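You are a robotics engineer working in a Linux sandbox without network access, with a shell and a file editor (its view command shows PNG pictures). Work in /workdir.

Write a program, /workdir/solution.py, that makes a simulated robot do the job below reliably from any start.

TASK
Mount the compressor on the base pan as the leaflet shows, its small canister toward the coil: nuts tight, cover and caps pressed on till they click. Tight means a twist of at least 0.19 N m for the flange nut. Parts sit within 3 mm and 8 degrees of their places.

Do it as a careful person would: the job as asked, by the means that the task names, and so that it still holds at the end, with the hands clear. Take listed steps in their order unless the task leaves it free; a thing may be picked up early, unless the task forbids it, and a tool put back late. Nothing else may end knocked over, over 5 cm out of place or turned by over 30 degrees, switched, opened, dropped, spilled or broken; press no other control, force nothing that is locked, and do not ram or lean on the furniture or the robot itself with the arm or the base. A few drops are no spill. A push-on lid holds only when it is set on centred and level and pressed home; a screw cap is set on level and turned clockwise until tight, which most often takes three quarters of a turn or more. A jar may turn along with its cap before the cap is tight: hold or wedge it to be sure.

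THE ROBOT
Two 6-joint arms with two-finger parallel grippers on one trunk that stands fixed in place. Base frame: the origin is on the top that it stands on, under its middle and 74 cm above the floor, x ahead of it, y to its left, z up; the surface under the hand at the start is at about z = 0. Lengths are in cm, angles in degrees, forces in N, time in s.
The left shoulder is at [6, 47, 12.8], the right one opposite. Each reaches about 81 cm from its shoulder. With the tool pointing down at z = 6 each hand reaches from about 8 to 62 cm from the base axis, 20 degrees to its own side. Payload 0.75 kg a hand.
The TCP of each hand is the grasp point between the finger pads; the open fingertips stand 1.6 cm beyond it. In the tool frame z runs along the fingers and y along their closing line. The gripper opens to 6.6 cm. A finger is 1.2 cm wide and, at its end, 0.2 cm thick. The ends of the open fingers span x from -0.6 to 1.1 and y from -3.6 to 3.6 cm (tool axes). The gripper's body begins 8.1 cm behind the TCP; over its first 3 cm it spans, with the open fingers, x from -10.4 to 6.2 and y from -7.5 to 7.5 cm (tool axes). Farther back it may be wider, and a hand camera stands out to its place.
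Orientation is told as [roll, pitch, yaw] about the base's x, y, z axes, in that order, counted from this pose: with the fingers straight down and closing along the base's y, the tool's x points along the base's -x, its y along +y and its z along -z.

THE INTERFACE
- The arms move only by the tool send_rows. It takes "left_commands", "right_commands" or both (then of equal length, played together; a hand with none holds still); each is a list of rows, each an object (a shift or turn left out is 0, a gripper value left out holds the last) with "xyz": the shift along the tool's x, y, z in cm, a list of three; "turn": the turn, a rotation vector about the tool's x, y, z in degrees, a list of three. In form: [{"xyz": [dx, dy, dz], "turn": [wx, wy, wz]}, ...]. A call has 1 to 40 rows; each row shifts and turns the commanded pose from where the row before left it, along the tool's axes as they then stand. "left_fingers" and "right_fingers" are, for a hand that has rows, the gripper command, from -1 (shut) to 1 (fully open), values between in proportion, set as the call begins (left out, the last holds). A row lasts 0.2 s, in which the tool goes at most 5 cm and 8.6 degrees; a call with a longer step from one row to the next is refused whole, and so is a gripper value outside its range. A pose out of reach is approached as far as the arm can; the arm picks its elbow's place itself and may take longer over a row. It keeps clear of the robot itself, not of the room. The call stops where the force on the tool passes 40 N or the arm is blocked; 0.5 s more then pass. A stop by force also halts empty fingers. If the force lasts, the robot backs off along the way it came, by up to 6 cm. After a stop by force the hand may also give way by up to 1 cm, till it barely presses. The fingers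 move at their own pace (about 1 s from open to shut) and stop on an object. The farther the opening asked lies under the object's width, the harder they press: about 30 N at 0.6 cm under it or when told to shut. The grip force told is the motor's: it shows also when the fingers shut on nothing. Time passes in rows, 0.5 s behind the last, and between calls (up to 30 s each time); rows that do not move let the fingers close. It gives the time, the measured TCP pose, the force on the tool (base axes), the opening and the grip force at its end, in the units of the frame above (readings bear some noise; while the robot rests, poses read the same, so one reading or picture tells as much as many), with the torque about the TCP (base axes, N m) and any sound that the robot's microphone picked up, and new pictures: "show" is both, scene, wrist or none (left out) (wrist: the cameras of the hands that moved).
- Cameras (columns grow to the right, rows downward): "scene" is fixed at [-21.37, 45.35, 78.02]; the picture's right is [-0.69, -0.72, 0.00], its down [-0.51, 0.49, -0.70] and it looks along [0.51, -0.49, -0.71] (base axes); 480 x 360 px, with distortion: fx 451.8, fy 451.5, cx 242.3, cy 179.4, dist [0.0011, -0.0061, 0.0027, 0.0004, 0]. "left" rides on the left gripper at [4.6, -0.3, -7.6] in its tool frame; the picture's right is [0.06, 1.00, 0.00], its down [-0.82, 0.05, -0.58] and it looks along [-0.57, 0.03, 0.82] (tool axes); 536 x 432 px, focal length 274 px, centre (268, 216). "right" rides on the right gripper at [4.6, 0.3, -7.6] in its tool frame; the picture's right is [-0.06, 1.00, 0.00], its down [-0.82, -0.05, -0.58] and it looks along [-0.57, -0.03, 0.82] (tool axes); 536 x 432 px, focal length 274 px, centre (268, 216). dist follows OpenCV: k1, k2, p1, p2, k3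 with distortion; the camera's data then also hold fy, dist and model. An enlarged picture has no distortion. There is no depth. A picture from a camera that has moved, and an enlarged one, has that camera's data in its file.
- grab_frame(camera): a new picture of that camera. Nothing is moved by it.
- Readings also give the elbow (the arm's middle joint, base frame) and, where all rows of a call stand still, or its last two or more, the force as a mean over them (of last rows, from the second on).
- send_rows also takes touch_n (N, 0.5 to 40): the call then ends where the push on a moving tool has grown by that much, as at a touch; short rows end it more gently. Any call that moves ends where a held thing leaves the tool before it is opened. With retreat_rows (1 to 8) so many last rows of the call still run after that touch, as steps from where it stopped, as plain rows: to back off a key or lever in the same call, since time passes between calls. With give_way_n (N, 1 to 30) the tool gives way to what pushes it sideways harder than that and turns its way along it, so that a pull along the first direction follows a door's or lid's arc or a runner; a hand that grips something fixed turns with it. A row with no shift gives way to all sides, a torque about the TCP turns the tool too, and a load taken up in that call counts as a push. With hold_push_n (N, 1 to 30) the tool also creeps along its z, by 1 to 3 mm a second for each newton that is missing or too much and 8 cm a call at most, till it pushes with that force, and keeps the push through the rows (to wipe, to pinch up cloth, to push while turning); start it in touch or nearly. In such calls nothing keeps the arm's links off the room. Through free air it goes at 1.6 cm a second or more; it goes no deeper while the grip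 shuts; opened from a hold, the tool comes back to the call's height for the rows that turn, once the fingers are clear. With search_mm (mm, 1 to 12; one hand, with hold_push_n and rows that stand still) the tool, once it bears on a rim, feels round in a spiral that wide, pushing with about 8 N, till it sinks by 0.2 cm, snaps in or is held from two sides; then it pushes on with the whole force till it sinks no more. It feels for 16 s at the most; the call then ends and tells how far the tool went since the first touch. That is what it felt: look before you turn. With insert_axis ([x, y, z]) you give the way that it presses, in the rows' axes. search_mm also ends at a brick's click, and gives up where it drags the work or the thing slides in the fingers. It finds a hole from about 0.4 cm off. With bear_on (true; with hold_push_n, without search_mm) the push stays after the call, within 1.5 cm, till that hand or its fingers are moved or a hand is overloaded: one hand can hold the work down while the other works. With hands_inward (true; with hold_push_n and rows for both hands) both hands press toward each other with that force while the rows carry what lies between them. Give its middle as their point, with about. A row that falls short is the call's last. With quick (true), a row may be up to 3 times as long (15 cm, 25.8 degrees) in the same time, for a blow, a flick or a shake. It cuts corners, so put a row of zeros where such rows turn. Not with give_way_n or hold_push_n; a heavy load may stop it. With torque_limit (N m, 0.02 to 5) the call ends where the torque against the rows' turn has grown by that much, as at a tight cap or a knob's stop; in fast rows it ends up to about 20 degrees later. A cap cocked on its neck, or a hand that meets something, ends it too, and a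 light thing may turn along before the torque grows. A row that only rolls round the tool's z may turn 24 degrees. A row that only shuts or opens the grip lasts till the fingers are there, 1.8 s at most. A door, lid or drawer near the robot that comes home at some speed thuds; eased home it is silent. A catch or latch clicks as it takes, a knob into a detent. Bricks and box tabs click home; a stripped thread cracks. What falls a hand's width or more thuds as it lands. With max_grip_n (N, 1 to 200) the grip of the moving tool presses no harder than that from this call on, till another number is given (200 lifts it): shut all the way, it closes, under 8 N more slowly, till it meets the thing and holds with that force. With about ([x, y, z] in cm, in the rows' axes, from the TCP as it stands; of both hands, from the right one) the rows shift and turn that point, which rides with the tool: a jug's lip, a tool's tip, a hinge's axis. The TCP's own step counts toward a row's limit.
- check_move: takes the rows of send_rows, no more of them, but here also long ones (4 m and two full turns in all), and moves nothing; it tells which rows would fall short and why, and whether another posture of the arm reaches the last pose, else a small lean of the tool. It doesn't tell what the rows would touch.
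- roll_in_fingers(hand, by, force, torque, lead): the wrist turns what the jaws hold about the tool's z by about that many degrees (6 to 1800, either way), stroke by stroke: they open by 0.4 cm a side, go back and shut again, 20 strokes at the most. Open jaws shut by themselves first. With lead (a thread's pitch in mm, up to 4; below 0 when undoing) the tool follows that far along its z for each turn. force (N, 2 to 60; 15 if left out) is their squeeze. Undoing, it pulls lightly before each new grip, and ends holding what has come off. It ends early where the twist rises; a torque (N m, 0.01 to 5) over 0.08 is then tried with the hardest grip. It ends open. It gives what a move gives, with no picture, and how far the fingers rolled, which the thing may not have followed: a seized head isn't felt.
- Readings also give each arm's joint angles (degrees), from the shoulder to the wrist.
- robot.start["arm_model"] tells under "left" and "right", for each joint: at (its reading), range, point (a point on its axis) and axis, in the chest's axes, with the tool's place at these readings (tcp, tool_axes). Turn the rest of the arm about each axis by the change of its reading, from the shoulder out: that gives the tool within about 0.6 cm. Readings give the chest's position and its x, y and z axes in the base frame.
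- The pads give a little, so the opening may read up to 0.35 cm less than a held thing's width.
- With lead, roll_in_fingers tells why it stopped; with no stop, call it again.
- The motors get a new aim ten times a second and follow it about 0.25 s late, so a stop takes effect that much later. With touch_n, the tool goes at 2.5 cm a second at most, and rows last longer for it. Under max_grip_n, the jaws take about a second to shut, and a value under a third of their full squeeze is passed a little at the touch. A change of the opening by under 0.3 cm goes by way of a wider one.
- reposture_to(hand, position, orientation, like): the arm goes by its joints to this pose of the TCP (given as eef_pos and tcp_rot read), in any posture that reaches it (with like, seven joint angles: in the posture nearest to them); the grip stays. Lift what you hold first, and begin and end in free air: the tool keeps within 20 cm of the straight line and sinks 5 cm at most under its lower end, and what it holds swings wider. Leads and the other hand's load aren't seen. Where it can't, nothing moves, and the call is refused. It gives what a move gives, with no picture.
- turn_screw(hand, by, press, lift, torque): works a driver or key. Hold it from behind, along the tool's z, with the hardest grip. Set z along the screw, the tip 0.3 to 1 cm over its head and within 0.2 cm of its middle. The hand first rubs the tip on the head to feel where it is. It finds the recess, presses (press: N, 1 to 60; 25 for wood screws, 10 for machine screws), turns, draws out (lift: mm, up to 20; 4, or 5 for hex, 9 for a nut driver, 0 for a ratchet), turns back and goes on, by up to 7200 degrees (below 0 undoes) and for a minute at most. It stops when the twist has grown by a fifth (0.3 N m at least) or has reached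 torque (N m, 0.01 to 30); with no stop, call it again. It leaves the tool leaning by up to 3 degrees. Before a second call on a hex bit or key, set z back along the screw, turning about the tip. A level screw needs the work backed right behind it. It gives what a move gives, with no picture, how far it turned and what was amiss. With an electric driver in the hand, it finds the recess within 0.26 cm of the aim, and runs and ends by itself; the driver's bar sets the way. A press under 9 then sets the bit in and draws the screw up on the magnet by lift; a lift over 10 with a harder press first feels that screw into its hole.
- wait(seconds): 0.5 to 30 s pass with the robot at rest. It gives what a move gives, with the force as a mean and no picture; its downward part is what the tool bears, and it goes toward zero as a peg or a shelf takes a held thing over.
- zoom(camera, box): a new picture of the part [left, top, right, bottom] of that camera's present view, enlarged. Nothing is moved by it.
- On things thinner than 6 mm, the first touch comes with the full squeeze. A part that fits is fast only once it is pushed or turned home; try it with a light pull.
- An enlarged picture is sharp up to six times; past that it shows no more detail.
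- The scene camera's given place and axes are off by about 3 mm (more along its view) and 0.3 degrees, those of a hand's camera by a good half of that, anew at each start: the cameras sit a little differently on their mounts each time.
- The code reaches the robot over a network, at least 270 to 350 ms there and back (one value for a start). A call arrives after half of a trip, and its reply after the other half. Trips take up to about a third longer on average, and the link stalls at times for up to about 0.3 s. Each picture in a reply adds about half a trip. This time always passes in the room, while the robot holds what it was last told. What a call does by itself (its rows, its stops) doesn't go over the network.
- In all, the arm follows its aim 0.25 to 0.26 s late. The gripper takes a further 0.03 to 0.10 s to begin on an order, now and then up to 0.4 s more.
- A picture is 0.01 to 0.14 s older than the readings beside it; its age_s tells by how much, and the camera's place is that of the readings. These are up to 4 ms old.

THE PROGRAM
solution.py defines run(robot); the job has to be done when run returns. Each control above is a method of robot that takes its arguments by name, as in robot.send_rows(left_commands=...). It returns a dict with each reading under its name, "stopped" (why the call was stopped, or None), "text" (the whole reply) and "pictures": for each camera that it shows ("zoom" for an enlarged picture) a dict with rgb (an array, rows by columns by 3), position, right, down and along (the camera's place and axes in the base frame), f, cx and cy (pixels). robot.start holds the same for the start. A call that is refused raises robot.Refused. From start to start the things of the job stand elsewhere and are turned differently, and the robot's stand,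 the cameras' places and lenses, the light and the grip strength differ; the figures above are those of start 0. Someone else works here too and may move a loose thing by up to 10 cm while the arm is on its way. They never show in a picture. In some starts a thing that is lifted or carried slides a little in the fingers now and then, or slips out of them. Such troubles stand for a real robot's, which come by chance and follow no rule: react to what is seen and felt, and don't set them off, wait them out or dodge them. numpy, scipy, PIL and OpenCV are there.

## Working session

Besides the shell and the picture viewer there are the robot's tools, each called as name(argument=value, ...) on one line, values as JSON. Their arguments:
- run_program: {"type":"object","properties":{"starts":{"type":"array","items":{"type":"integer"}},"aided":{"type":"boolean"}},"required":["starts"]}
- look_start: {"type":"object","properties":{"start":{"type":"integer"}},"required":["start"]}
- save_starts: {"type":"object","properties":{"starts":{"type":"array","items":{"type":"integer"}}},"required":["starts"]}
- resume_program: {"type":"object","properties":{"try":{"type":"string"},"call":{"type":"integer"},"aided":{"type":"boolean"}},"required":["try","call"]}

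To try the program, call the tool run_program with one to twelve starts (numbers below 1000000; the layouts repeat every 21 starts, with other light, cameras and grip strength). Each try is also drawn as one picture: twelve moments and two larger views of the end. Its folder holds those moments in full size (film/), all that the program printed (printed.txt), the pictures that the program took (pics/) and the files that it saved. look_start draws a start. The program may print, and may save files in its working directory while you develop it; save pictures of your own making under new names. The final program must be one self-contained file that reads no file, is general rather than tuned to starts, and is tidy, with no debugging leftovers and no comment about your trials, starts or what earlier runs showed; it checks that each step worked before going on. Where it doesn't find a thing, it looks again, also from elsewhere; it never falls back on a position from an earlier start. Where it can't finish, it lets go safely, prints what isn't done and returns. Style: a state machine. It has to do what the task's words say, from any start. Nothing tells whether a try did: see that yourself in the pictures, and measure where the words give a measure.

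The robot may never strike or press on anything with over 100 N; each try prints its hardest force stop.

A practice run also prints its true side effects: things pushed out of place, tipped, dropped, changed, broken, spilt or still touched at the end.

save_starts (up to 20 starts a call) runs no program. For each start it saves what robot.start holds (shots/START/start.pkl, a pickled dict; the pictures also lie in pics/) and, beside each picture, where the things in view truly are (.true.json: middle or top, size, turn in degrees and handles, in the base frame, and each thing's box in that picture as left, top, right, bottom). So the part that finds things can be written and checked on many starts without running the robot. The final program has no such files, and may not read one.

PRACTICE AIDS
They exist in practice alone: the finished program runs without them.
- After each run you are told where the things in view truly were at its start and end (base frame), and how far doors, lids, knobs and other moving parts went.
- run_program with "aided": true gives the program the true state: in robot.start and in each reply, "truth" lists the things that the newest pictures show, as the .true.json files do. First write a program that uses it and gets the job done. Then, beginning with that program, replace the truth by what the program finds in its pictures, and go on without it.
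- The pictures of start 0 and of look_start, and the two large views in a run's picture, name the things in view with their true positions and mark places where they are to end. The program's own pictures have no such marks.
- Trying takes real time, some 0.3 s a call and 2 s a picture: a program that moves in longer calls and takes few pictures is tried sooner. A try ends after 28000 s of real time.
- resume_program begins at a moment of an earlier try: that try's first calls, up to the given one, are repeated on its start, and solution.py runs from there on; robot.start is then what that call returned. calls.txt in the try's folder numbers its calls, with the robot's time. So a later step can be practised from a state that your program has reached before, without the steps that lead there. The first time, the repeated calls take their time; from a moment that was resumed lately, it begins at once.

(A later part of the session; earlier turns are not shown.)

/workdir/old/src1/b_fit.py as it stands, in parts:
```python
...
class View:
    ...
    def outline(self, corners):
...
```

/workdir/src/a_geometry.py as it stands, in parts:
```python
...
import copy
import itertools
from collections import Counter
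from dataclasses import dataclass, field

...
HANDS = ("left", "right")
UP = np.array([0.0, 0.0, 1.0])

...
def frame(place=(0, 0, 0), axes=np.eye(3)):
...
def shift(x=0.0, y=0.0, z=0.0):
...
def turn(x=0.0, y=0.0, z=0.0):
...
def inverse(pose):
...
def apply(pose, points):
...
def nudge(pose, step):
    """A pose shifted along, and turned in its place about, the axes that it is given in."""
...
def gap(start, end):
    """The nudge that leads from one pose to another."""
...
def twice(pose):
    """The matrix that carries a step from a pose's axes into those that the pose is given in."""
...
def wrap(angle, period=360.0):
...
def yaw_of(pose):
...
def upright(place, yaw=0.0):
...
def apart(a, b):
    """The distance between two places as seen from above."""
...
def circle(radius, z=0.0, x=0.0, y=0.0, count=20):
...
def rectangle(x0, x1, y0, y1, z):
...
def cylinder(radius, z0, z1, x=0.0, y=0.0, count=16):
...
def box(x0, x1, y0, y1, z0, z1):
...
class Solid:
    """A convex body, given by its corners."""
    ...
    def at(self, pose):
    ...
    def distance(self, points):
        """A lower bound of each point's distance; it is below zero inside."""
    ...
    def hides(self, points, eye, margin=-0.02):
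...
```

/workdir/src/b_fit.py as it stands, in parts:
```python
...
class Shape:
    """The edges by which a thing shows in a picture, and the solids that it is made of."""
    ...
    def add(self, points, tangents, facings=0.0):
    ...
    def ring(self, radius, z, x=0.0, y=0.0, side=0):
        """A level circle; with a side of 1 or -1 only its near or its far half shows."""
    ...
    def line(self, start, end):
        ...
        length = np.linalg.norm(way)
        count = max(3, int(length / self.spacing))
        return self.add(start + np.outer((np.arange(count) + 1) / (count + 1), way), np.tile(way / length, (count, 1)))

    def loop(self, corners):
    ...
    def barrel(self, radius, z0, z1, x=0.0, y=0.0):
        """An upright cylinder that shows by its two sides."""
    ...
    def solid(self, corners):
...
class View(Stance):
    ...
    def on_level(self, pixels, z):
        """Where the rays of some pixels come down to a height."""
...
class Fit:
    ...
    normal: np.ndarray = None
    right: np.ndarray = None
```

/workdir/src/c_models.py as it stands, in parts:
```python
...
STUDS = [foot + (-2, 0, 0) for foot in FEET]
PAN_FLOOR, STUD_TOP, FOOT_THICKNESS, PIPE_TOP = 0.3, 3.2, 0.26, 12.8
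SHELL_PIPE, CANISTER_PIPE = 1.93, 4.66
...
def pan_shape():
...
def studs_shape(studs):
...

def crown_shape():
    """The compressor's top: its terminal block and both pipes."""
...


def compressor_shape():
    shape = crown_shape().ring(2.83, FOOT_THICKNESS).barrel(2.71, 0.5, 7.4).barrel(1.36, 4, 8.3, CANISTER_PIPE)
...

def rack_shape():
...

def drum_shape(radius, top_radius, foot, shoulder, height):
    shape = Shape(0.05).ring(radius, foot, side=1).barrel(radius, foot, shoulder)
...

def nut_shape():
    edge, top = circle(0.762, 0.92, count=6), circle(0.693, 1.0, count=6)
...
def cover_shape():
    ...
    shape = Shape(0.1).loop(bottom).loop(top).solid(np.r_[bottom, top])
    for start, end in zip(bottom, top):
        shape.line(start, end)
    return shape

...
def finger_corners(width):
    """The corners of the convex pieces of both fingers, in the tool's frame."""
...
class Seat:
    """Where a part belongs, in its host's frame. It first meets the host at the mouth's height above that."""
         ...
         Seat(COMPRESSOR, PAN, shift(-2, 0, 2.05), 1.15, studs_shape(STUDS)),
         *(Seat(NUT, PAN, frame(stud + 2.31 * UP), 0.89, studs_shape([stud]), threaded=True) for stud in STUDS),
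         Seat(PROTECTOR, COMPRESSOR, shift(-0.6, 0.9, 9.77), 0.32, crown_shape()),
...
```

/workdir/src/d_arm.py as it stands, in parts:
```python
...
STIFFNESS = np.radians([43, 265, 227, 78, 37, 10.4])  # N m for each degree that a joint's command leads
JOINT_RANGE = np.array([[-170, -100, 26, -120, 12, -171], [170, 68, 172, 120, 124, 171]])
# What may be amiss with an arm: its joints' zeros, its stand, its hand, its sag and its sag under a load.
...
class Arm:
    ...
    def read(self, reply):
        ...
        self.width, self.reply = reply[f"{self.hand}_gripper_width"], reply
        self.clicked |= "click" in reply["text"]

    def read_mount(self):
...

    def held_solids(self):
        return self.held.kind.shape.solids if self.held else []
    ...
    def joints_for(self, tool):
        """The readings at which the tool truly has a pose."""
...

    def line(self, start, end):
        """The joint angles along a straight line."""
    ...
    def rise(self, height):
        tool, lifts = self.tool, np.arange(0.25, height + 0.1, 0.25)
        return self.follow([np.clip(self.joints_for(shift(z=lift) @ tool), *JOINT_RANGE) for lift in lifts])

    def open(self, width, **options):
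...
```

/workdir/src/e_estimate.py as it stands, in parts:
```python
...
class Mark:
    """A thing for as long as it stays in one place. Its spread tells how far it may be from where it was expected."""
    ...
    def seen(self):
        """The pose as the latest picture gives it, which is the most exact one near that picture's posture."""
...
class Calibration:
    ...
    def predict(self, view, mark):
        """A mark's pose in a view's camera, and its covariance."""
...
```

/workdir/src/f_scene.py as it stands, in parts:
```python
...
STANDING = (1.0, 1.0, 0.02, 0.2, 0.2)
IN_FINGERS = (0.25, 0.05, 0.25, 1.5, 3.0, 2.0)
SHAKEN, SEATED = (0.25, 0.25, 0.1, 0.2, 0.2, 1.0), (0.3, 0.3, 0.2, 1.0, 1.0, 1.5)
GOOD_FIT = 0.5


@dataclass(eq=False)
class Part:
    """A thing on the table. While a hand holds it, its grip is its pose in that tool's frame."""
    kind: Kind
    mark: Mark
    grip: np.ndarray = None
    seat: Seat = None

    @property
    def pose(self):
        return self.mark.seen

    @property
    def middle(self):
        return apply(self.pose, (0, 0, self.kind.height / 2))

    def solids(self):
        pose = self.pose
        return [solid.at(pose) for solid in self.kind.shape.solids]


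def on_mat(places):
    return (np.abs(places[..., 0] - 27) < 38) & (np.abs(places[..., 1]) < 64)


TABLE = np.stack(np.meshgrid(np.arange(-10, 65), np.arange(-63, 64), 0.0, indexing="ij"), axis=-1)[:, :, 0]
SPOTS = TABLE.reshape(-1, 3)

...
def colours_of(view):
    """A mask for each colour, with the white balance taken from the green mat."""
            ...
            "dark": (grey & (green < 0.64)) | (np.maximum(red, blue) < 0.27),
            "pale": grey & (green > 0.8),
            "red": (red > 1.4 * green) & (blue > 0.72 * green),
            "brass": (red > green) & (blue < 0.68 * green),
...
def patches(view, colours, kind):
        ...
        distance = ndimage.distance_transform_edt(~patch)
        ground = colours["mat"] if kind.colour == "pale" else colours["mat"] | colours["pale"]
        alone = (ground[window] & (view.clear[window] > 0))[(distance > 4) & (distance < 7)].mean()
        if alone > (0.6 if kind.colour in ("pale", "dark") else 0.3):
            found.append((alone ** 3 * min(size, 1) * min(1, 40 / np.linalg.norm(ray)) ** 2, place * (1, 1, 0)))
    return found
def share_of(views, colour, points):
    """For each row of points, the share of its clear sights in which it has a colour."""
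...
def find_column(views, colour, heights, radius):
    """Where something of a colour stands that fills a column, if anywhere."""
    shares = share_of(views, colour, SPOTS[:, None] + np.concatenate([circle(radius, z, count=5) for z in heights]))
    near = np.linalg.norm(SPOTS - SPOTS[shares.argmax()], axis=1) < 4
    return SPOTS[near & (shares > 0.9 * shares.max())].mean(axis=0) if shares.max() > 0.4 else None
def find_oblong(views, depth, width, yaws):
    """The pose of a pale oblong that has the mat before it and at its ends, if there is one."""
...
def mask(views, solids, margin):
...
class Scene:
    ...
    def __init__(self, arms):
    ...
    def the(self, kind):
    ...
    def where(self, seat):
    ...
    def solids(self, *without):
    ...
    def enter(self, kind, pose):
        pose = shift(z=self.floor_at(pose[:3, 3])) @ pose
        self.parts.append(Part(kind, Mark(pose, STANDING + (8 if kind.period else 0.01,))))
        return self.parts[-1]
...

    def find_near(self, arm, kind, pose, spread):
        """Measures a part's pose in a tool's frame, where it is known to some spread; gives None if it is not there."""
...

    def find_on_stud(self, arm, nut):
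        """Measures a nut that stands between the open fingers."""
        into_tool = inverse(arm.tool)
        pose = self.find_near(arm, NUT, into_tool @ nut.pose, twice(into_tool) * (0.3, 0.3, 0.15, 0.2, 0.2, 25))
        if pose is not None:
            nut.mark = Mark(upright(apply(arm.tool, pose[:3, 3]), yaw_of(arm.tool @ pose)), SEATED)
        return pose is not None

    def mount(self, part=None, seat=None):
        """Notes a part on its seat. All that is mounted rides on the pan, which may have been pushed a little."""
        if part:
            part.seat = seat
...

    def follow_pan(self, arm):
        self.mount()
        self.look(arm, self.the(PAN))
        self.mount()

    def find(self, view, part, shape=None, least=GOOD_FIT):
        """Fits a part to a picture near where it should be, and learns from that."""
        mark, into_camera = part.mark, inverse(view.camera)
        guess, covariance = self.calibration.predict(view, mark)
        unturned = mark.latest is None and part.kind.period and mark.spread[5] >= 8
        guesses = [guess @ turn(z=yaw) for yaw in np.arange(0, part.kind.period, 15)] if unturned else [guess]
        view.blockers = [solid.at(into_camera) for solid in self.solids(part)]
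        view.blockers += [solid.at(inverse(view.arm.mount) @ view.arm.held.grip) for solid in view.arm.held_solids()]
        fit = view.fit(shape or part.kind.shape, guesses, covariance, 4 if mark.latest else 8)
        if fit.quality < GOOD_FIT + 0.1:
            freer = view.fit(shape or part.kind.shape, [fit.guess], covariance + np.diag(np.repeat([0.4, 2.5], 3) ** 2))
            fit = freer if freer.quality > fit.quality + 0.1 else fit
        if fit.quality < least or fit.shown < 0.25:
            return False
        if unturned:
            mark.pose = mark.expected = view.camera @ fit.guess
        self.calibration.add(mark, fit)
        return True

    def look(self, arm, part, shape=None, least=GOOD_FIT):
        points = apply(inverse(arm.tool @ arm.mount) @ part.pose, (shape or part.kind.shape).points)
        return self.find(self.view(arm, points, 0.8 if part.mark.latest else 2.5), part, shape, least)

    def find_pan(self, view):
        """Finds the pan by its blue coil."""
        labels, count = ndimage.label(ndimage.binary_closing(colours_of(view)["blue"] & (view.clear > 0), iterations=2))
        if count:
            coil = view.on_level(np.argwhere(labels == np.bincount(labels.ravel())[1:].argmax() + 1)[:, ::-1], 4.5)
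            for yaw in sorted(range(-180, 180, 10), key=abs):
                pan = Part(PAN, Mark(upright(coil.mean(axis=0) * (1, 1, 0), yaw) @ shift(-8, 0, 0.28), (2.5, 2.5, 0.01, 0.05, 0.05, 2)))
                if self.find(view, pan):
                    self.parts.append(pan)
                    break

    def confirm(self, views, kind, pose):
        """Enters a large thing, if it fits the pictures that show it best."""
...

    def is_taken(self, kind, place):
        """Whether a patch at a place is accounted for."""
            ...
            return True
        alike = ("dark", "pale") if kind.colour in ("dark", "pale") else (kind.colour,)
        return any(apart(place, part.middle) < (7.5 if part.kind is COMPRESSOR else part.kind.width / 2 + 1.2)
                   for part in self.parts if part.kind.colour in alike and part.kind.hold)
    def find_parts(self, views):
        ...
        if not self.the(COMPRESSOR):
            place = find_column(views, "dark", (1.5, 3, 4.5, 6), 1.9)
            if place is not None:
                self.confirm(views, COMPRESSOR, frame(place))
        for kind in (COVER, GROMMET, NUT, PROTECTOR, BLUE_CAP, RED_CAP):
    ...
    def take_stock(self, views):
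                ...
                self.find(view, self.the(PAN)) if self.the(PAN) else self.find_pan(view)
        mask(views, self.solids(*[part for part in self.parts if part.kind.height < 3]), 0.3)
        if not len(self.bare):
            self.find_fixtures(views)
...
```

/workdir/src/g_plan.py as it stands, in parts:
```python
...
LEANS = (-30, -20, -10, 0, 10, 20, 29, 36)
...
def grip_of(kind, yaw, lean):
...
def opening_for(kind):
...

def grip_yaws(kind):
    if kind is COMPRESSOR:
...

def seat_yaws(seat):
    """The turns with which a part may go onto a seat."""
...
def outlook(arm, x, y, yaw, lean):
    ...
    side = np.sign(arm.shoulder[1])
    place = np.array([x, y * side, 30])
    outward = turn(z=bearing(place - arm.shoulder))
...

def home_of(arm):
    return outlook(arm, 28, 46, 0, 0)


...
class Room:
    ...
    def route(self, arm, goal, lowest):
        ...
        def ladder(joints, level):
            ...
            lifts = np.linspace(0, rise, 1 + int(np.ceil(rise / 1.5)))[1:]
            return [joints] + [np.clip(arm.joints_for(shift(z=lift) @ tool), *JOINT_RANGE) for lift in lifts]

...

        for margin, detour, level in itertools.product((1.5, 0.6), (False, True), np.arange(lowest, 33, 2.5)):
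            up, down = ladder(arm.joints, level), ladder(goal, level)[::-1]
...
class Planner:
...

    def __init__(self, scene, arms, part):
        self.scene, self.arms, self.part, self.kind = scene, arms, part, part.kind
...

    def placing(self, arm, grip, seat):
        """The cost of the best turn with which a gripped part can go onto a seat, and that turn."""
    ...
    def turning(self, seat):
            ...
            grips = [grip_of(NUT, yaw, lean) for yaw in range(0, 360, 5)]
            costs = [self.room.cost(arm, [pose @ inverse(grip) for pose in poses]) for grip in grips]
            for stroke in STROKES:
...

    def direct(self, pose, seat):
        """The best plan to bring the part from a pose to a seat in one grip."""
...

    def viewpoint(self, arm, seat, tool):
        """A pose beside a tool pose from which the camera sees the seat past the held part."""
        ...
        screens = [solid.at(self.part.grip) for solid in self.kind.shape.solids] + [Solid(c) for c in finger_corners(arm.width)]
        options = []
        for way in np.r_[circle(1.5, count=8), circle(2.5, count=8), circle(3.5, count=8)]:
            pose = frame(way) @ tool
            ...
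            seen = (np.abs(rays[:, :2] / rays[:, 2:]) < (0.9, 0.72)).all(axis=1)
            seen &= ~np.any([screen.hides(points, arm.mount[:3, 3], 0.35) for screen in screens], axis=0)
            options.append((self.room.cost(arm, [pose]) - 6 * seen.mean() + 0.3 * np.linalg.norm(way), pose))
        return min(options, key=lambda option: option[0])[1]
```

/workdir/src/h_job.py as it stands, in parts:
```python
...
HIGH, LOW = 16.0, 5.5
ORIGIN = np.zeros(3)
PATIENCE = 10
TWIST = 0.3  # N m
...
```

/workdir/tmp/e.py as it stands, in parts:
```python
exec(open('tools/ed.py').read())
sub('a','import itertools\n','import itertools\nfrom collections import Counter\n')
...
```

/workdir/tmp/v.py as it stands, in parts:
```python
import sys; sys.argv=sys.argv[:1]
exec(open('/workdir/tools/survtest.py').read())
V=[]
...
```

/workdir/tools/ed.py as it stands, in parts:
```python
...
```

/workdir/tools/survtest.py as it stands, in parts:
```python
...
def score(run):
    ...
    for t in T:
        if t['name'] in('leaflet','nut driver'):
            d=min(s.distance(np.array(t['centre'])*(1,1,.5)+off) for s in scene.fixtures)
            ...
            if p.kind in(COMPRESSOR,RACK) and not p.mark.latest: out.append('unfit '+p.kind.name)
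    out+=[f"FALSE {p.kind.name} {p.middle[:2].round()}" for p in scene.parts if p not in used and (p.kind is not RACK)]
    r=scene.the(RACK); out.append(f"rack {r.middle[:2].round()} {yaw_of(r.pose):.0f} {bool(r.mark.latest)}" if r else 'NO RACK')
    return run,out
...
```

```bash
cd /workdir && cp -r src src_bak6 && python3 - <<'E'
exec(open('tools/ed.py').read())
# ---- models
cut('c','def crown_shape','def compressor_shape','''def pipes_shape():
    """The top of the compressor's shell, with both pipes."""
    shape = Shape(0.1).barrel(2.77, 7.7, 8.87).ring(2.77, 8.87)
    shape.spacing = 0.05
    for x, radius in ((SHELL_PIPE, 0.39), (CANISTER_PIPE, 0.485)):
        shape.ring(radius - 0.15, PIPE_TOP, x).barrel(radius, 9.4, PIPE_TOP - 0.15, x)
    shape.spacing = 0.1
    return shape


def crown_shape():
    """The compressor's top with its terminal block."""
    shape = pipes_shape().loop(rectangle(-1.71, 0.5, -2.05, 2.05, 9.77)).solid(box(-1.71, 0.5, -2.05, 2.05, 8.9, 9.77))
    return shape.ring(0.97, 10.09, -0.6, 0.9).ring(0.69, 10.0, -0.6, -1.15).solid(cylinder(0.4, 10.3, 10.9, -0.6, -1.15, 6))


''')
cut('c','def drum_shape','def nut_shape','''def leaflet_shape():
    sheet = np.array([(0, -21, 0.1), (0, 21, 0.1), (14.7, 21, 26.5), (14.7, -21, 26.5)])
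    return Shape(0.5).loop(sheet).solid(np.r_[sheet, rectangle(0, 19.3, -21, 21, 0)])


def drum_shape(radius, foot, shoulder):
    """A cylinder's outline."""
    return Shape(0.05).ring(radius, foot, side=1).barrel(radius, foot, shoulder).ring(radius, shoulder, side=-1)


''')
sub('c','''    for start, end in zip(bottom, top):
        shape.line(start, end)
''','''    for start, end in zip(bottom, top):
        shape.line(start, end, 7)
''')
sub('b','''    def line(self, start, end):''','''    def line(self, start, end, count=0):''')
sub('b','count = max(3, int(length / self.spacing))','count = count or max(3, int(length / self.spacing))')
cut('c','@dataclass(eq=False)\nclass Kind','@dataclass(eq=False)\nclass Seat','''@dataclass(eq=False)
class Kind:
    """A kind of thing. Its frame has its origin under its middle, and the fingers' tips hold it so high over that."""
    name: str
    shape: Shape
    colour: str
    width: float
    height: float
    hold: float = 0.0
    period: float = 0.0
    load: float = 0.0
    least_quality: float = 0.5


GROMMET = Kind("grommet", drum_shape(1.187, 0.1, 1.52).ring(1.12, 1.6, side=1).ring(0.51, 1.6), "dark", 2.37, 1.6, 0.5)
NUT = Kind("flange nut", nut_shape(), "brass", 1.4, 1.0, 0.42, 60, least_quality=0.4)
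PROTECTOR = Kind("overload protector", drum_shape(0.742, 0.1, 1.3), "pale", 1.47, 1.4, 0.58)
BLUE_CAP = Kind("blue cap", drum_shape(0.81, 0, 1.39).ring(0.71, 1.49, side=1), "blue", 1.62, 1.5, 0.5)
RED_CAP = Kind("red cap", drum_shape(0.71, 0, 1.39).ring(0.61, 1.49, side=1), "red", 1.42, 1.5, 0.5)
COVER = Kind("terminal cover", cover_shape(), "grey", 4.85, 2.4, 1.0, 180)
COMPRESSOR = Kind("compressor", compressor_shape(), "grey", 5.6, PIPE_TOP, 6.3, 360, load=4.0, least_quality=0.43)
PAN = Kind("base pan", pan_shape(), "grey", 24, 7.8, period=360)
RACK = Kind("nut rack", rack_shape(), "pale", 15, 1.45, least_quality=0.45)
LEAFLET = Kind("leaflet", leaflet_shape(), "pale", 42, 26.5)


''')
cut('c','         *(Seat(NUT',None,'''         *(Seat(NUT, PAN, frame(stud + 2.31 * UP), 1.15, studs_shape([stud]), threaded=True) for stud in STUDS),
         Seat(PROTECTOR, COMPRESSOR, shift(-0.6, 0.9, 9.7), 0.42, crown_shape()),
         Seat(COVER, COMPRESSOR, shift(-0.6, 0, 9.25), 1.5, crown_shape(), clicks=True),
         Seat(BLUE_CAP, COMPRESSOR, shift(CANISTER_PIPE, 0, 11.7), 1.1, pipes_shape(), clicks=True),
         Seat(RED_CAP, COMPRESSOR, shift(SHELL_PIPE, 0, 11.7), 1.1, pipes_shape(), clicks=True)]
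''')
# ---- arm
sub('d','''        self.clicked |= "click" in reply["text"]
''','''        for sound in re.findall(r"\\b(snap|click|pop)\\b", reply["text"].partition("heard:")[2].partition("\\n")[0]):
            self.clicked = sound != "pop"
''')
sub('a','import itertools\n','import itertools\nimport re\n')
sub('a','from dataclasses import dataclass, field','from dataclasses import dataclass')
sub('a','UP = np.array([0.0, 0.0, 1.0])','ORIGIN, UP = np.zeros(3), np.array([0.0, 0.0, 1.0])')
sub('h','ORIGIN = np.zeros(3)\n','')
sub('d','''    def line(self, start, end):''','''    def posture(self, tool, lean=0):
        """The joint angles for a tool pose that leans outward, and the more so where it would be out of reach."""
        axis = np.cross(tool[:3, 3] - self.shoulder, UP) / apart(tool[:3, 3], self.shoulder)
        for angle in range(lean, lean + 46):
            joints = self.joints_for(nudge(tool, np.r_[ORIGIN, angle * axis]))
            if joints[2] > JOINT_RANGE[0, 2] and joints[4] < JOINT_RANGE[1, 4]:
                break
        return np.clip(joints, *JOINT_RANGE)

    def line(self, start, end):''')
sub('d','np.clip(self.joints_for(shift(z=lift) @ tool), *JOINT_RANGE)','self.posture(shift(z=lift) @ tool)')
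sub('d','68, 172, 120','68, 166, 120')
sub('d','''    def held_solids(self):''','''    @property
    def holds(self):
        return self.held is not None and self.width > 0.5 * self.held.kind.width

    def held_solids(self):''')
# ---- plan
cut('g','    place = np.array([x, y * side, 30])','\n\ndef home_of','''    return arm.posture(upright((x, y * side, 30), yaw * side) @ turn(y=180), lean)
''')
sub('g','np.clip(arm.joints_for(shift(z=lift) @ tool), *JOINT_RANGE)','arm.posture(shift(z=lift) @ tool)')
sub('g','itertools.product((1.5, 0.6), (False','itertools.product((1.5, 0.6, 0.1), (False')
cut('g','def grip_yaws','def seat_yaws','''def grip_yaws(kind, fine):
    """The turns with which the fingers may go round a part, each with its cost."""
    if kind is COMPRESSOR:
        return [(half + yaw, 0) for half in (0, 180) for yaw in range(-30, 31, 5 if fine else 15)]
    if kind is NUT and fine:
        return [(yaw, abs(wrap(yaw, 60)) / 12) for yaw in range(0, 360, 5) if yaw % 60 != 30]
    return [(yaw, 0) for yaw in np.arange(0, 360, kind.period or (5 if fine else 20))]


''')
cut('g','    def __init__(self, scene, arms, part):','    def placing','''    def __init__(self, scene, arms, part, setbacks):
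        self.scene, self.arms, self.part, self.kind, self.setbacks = scene, arms, part, part.kind, setbacks
        self.room = Room(scene.solids(part), opening_for(part.kind))
        self.known = {}

    def whim(self, arm, lean, yaw):
        """An added cost that is different after each setback, so that other ways get their turn."""
        return 0.3 * max(0, self.setbacks - 1) * (1 + np.sin(self.setbacks * (arm.shoulder[1] + lean / 9) + np.radians(yaw)))

''')
sub('g','costs = [self.room.cost(arm, [pose @ inverse(grip) for pose in poses]) for grip in grips]','costs = [self.room.cost(arm, [pose @ inverse(grip) for pose in poses]) + self.whim(arm, lean, 0) for grip in grips]')
cut('g','    def direct(self','    def viewpoint','''    def direct(self, pose, seat, fine=False):
        """The best plan to bring the part from a pose to a seat in one grip."""
        plans = []
        for arm, lean, (yaw, cost) in itertools.product(self.arms, LEANS, grip_yaws(self.kind, fine)):
            key = arm, seat, lean, yaw if self.kind is COMPRESSOR else 0
            if self.known.get(key) == np.inf or apart(arm.shoulder, pose[:3, 3]) > 72:
                continue
            grip = grip_of(self.kind, yaw, lean)
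            tool = pose @ inverse(grip)
            cost += self.room.cost(arm, [tool, shift(z=3) @ tool]) + (lean - 5) ** 2 / 800 + self.whim(arm, lean, yaw)
            if cost < np.inf:
                if key not in self.known:
                    self.known[key] = self.placing(arm, grip_of(self.kind, key[3], lean), seat)[0]
                cost += self.known[key] + np.abs(arm.joints_for(tool) - arm.joints).sum() / 1500
                plans.append(Plan(cost, self.part, arm, grip, seat))
        return cheapest(plans)

    def rests(self, arms):
        """Seats on some bare spots of the mat that these arms reach, the best first."""
        spots = self.scene.bare
        reaches = np.array([np.linalg.norm((spots - arm.shoulder)[:, :2], axis=1) for arm in arms])
        room = np.min([solid.distance(spots + height * UP) for solid in self.room.solids for height in (0.2, 3)], axis=0)
        room -= np.linalg.norm(self.kind.shape.points[:, :2], axis=1).max()
        costs = np.where(room > 0.7, np.abs(reaches - 40).max(axis=0).clip(5) / 4 + 4 * np.exp(-room / 1.5), np.inf)
        found = []
        while len(found) < 3 and costs.min(initial=np.inf) < np.inf:
            found.append(spots[costs.argmin()])
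            costs[np.linalg.norm(spots - found[-1], axis=1) < 5] = np.inf
        yaws = range(0, int(self.kind.period), 30) if self.kind.period > 90 else (0,)
        return [Seat(self.kind, None, upright(spot, yaw)) for spot in found for yaw in yaws]

    def parking(self, arm):
        """The best plan to set a held part down on the mat."""
        grip = self.part.grip
        return cheapest([Plan(self.placing(arm, grip, rest)[0], self.part, arm, grip, rest) for rest in self.rests([arm])])

    def plan(self, seat, fine=False):
        """The best plan for a seat; it leads to a rest on the mat if that makes the way much easier."""
        best = self.direct(self.part.pose, seat, fine)
        for arms in (self.arms, self.arms[:1], self.arms[1:]):
            for rest in self.rests(arms) if best.cost > (3 if arms is self.arms else 9) else ():
                onward = self.direct(rest.pose, seat)
                if onward.cost + 1.5 < best.cost:
                    relay = self.direct(self.part.pose, rest, fine)
                    relay.cost += onward.cost + 1.5
                    best = cheapest([best, relay])
        return best if fine or best.cost < 9 else self.plan(seat, True)

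''')
sub('g','''        options = []
''','''        weights = np.exp(-np.linalg.norm(landmark.points - apply(seat.pose, seat.mouth * UP), axis=1) / 2)
        options = []
''')
sub('g','6 * seen.mean()','6 * np.average(seen, weights=weights)')
sub('g','''            seen &= ~np.any([screen.hides(points, arm.mount[:3, 3], 0.35) for screen in screens], axis=0)
''','''            seen &= ~np.any([screen.hides(points, arm.mount[:3, 3], 0.35) for screen in screens], axis=0)
''')
# ---- scene
sub('f','GOOD_FIT = 0.5\n','')
sub('f','IN_FINGERS = (0.25, 0.05, 0.25, 1.5, 3.0, 2.0)','IN_FINGERS = (0.25, 0.05, 0.2, 1.5, 3.0, 2.5)')
sub('f','''            "pale": grey & (green > 0.8),
''','''            "grey": grey | (np.maximum(red, blue) < 0.27),
            "pale": grey & (green > 0.8),
''')
sub('f','''        ground = colours["mat"] if kind.colour == "pale" else colours["mat"] | colours["pale"]
''','''        ground = colours["mat"] | (colours["grey"] & ~colours[kind.colour])
''')
sub('f','''        if alone > (0.6 if kind.colour in ("pale", "dark") else 0.3):
            found.append((alone ** 3 * min(size, 1) * min(1, 40 / np.linalg.norm(ray)) ** 2, place * (1, 1, 0)))''','''        if alone > (0.6 if kind.colour in GREYS else 0.3):
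            merit = alone ** 3 * np.exp(-4 * np.log(size / 1.2) ** 2) * min(1, 40 / np.linalg.norm(ray)) ** 2
            found.append((merit, place * (1, 1, 0)))''')
sub('f','SHAKEN, SEATED =','GREYS = ("dark", "grey", "pale")\nSHAKEN, SEATED =')
sub('f','''    near = np.linalg.norm(SPOTS - SPOTS[shares.argmax()]''','''    shares *= (np.abs(SPOTS[:, 1]) < 57) * np.minimum(1, 0.5 + share_of(views, "mat", SPOTS[:, None] + circle(9, count=8)))
    near = np.linalg.norm(SPOTS - SPOTS[shares.argmax()]''')
sub('f','"""Where something of a colour stands that fills a column, if anywhere."""','"""Where on the mat something of a colour stands that fills a column, if anywhere."""')
sub('f','''STANDING + (8 if kind.period else 0.01,)''','''STANDING + (8 if kind.period else 0.01 if kind.hold else 3,)''')
cut('f','    def find_near(self','    def find_on_stud','''    def close_up(self, arm, kind, pose, margin):
        """A picture of a part at a pose in the tool's frame. Only a dark part is lost against the fingers behind it."""
        into_camera = inverse(arm.mount)
        view = self.view(arm, apply(into_camera @ pose, kind.shape.points), margin)
        if kind not in (GROMMET, COMPRESSOR, NUT):
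            view.clear[2:-2, 2:-2] = 1
            view.blockers = [Solid(corners).at(into_camera) for corners in finger_corners(arm.width + 0.4)]
        return view

    @staticmethod
    def fit_near(view, kind, poses, spread):
        """Fits a part near some poses in the tool's frame."""
        into_camera = inverse(view.arm.mount)
        spread = twice(into_camera) @ spread
        return view.fit(kind.shape, [into_camera @ pose for pose in poses], spread @ spread.T)

    def find_held(self, arm):
        """Measures how the fingers hold a part, which may have slid in them; tells whether it was made out."""
        kind, grip = arm.held.kind, arm.held.grip
        view = self.close_up(arm, kind, grip, 0.9)
        fit = self.fit_near(view, kind, [grip], 0.6 * np.diag(IN_FINGERS))
        if fit.quality < kind.least_quality + 0.25:
            slides = [grip @ shift(z=-slide) for slide in np.arange(0, min(2, kind.height / 2), 0.35)]
            fit = fit.or_better(self.fit_near(view, kind, slides, 1.5 * np.diag(IN_FINGERS)), 0.05)
        if fit.shows(kind):
            arm.held.grip = arm.mount @ fit.pose
        return fit.shows(kind)

''')
cut('f','        into_tool = inverse(arm.tool)\n','    def mount(self','''        into_tool = inverse(arm.tool)
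        view = self.close_up(arm, NUT, into_tool @ nut.pose, 0.9)
        fit = self.fit_near(view, NUT, [into_tool @ nut.pose], twice(into_tool) * (0.3, 0.3, 0.15, 0.2, 0.2, 25))
        if fit.shows(NUT):
            pose = view.camera @ fit.pose
            nut.mark = Mark(upright(pose[:3, 3], yaw_of(pose)), SEATED)
        return fit.shows(NUT)

''')
sub('b','''    right: np.ndarray = None
''','''    right: np.ndarray = None

    def shows(self, kind):
        return self.quality > kind.least_quality and self.shown > 0.25

    def or_better(self, other, lead):
        return other if other.quality > self.quality + lead else self
''')
cut('f','    def follow_pan','    def is_taken','''    def follow_pan(self, arm):
        self.mount()
        if not self.look(arm, self.the(PAN)):
            self.find_pan(self.view(arm))
        self.mount()

    def find(self, view, part, shape=None):
        """Fits a part to a picture near where it should be, and learns from that."""
        kind, mark, into_camera = part.kind, part.mark, inverse(view.camera)
        guess, covariance = self.calibration.predict(view, mark)
        unturned = mark.latest is None and mark.spread[5] >= 8
        guesses = [guess @ turn(z=yaw) for yaw in np.arange(0, kind.period, 15)] if unturned else [guess]
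        view.blockers = [solid.at(into_camera) for solid in self.solids(part)]
        view.blockers += [solid.at(inverse(view.arm.mount) @ view.arm.held.grip) for solid in view.arm.held_solids()]
        fit = view.fit(shape or kind.shape, guesses, covariance, 4 if mark.latest else 8)
        if fit.quality < kind.least_quality + 0.1:
            freer = covariance + np.diag(np.repeat([0.4, 2.5], 3) ** 2)
            fit = fit.or_better(view.fit(shape or kind.shape, [fit.guess], freer), 0.1)
        if fit.shows(kind):
            if unturned:
                mark.pose = mark.expected = view.camera @ fit.guess
            self.calibration.add(mark, fit)
        return fit.shows(kind)

    def look(self, arm, part, shape=None):
        points = apply(inverse(arm.tool @ arm.mount) @ part.pose, (shape or part.kind.shape).points)
        return self.find(self.view(arm, points, 0.8 if part.mark.latest else 0.8 + 2 * part.mark.spread[0]), part, shape)

    def find_pan(self, view):
        """Finds the pan by its blue coil, wherever it stands."""
        labels, count = ndimage.label(ndimage.binary_closing(colours_of(view)["blue"] & (view.clear > 0), iterations=2))
        if count:
            coil = view.on_level(np.argwhere(labels == np.bincount(labels.ravel())[1:].argmax() + 1)[:, ::-1], 4.5)
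            known, self.parts = self.parts, [part for part in self.parts if part.kind is not PAN and not part.seat]
            for yaw in sorted(range(-90, 91, 10), key=abs):
                pose = upright(coil.mean(axis=0) * (1, 1, 0), yaw) @ shift(-8, 0, 0.28)
                pan = Part(PAN, Mark(pose, (2.5, 2.5, 0.01, 0.05, 0.05, 2)))
                if self.find(view, pan):
                    known = [pan] + [part for part in known if part.kind is not PAN]
                    break
            self.parts = known

    def confirm(self, views, kind, pose):
        """Enters a large thing and measures it in the pictures that show it best."""
        part = self.enter(kind, pose)
        points = apply(pose, kind.shape.solids[0].corners)
        for view, _ in sorted(views, key=lambda pair: -share_of([pair], kind.colour, (points + points.mean(axis=0)) / 2))[:3]:
            self.find(view, part)
        return part

    def find_fixtures(self, views):
        """Notes the leaflet, the nut driver and the rack, to keep clear of them, and where the mat is bare."""
        self.bare = SPOTS[share_of(views, "mat", SPOTS[:, None]) > 0.5]
        leaflet = find_oblong(views, 3, 42, range(-44, 45, 2))
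        if leaflet is not None:
            mask(views, self.confirm(views, LEAFLET, leaflet @ shift(-2)).solids(), 0.7)
        driver = find_column(views, "brass", (12, 13.5, 15, 16.5), 0.7)
        if driver is not None:
            self.fixtures += [Solid(cylinder(3.4, 0, 1, *driver[:2])), Solid(cylinder(2.0, 0, 18.3, *driver[:2]))]
            mask(views, self.fixtures[-2:], 0.3)
        rack = find_oblong(views, 3.6, 15, range(-90, 90, 10))
        if rack is not None:
            self.confirm(views, RACK, rack)

''')
sub('f','''        alike = ("dark", "pale") if kind.colour in ("dark", "pale") else (kind.colour,)
''','''        if kind.colour in GREYS[1:] and self.the(RACK) and self.the(RACK).solids()[0].distance(place) < 1:
            return True
        alike = GREYS if kind.colour in GREYS else (kind.colour,)
''')
sub('f','''            place = find_column(views, "dark", (1.5, 3, 4.5, 6), 1.9)
            if place is not None:
                self.confirm(views, COMPRESSOR, frame(place))''','''            place = find_column(views, "grey", (1.5, 3.5, 5.5, 7.5), 1.9)
            if place is not None:
                mask(views, self.confirm(views, COMPRESSOR, frame(place)).solids(), 0.7)''')
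sub('f','''        mask(views, self.solids(*[part for part in self.parts if part.kind.height < 3]), 0.3)
''','''        large = self.solids(*[part for part in self.parts if part.kind.height < 3])
        mask(views, [solid for solid in large if solid.middle[2] > 0.45 or not self.the(COMPRESSOR)], 0.3)
''')
sub('tools/survtest.py',"""        if t['name'] in('leaflet','nut driver'):""","""        if t['name']=='leaflet':
            p=scene.the(LEAFLET); e=gap(upright(np.array(t['centre'])*(1,1,0)+off,t['yaw']+90)@shift(-9.65),p.pose) if p else np.ones(6)*99
            if np.abs(e).max()>1.2: out.append(f"leaflet {e[[0,1,5]].round(1)} {bool(p and p.mark.latest)}")
            continue
        if t['name'] in('nut driver',):""")
sub('tools/survtest.py',"(p.kind is not RACK)","p.kind.hold")
sub('tools/survtest.py',"""out.append(f"rack {r.middle[:2].round()} {yaw_of(r.pose):.0f} {bool(r.mark.latest)}" if r else 'NO RACK')""","""out+=[] if r and r.mark.latest and apart(r.middle-off,np.array(pan['centre'])+(-7,-25,0))<1.5 else ['RACK?']""")
E
export OMP_NUM_THREADS=1; time python3 tools/survtest.py '04[01]_*'
```

```text
040_start0 ['MISS compressor [38.5, 27.5]', 'MISS overload protector [5.7, 9.2]', 'FALSE compressor [ -7. -27.]', 'FALSE overload protector [39. 30.]']
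040_start1 ['MISS compressor [29.8, 25.1]', 'MISS terminal cover [45.6, 28.0]', 'FALSE compressor [-8. 19.]', 'FALSE terminal cover [27. 24.]']
040_start10 ['MISS compressor [9.6, 14.8]', 'FALSE compressor [ -7. -28.]']
040_start12 ['FALSE blue cap [43. 43.]']
040_start14 ['MISS rubber grommet [-3.0, -14.7]', 'leaflet [ 0.3 -0.3 -0.8] True', 'FALSE grommet [51. 63.]']
040_start2 ['MISS compressor [36.4, 20.9]', 'FALSE compressor [-9. 25.]']
040_start3 []
040_start4 []
040_start5 ['MISS compressor [29.2, 26.5]', 'FALSE compressor [ -8. -28.]']
040_start6 ['MISS compressor [7.8, 21.1]', 'FALSE compressor [ -8. -27.]']
040_start7 []
040_start9 []
041_start21 ['MISS compressor [38.5, 27.5]', 'MISS overload protector [5.7, 9.2]', 'FALSE compressor [ -7. -28.]', 'FALSE overload protector [41. 24.]']
041_start22 ['MISS compressor [29.8, 25.1]', 'FALSE compressor [ -7. -27.]']
041_start23 ['MISS compressor [36.4, 20.9]', 'FALSE compressor [ -8. -27.]']
041_start24 []
041_start25 []
041_start26 ['MISS compressor [29.2, 26.5]', 'FALSE compressor [ -8. -29.]']
041_start27 []
041_start28 []
041_start29 ['MISS compressor [29.0, 24.8]', 'MISS rubber grommet [9.4, -18.3]', 'FALSE compressor [ -7. -27.]', 'FALSE grommet [28. 29.]']
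041_start30 ['MISS compressor [8.6, 21.7]', 'FALSE compressor [ 24. -55.]']
041_start31 ['leaflet [ 0.6 -0.9  2. ] True']
041_start32 ['MISS compressor [29.9, 13.6]', 'FALSE compressor [-8. 19.]']
real	3m37.142s
user	6m54.104s
sys	0m1.761s
```

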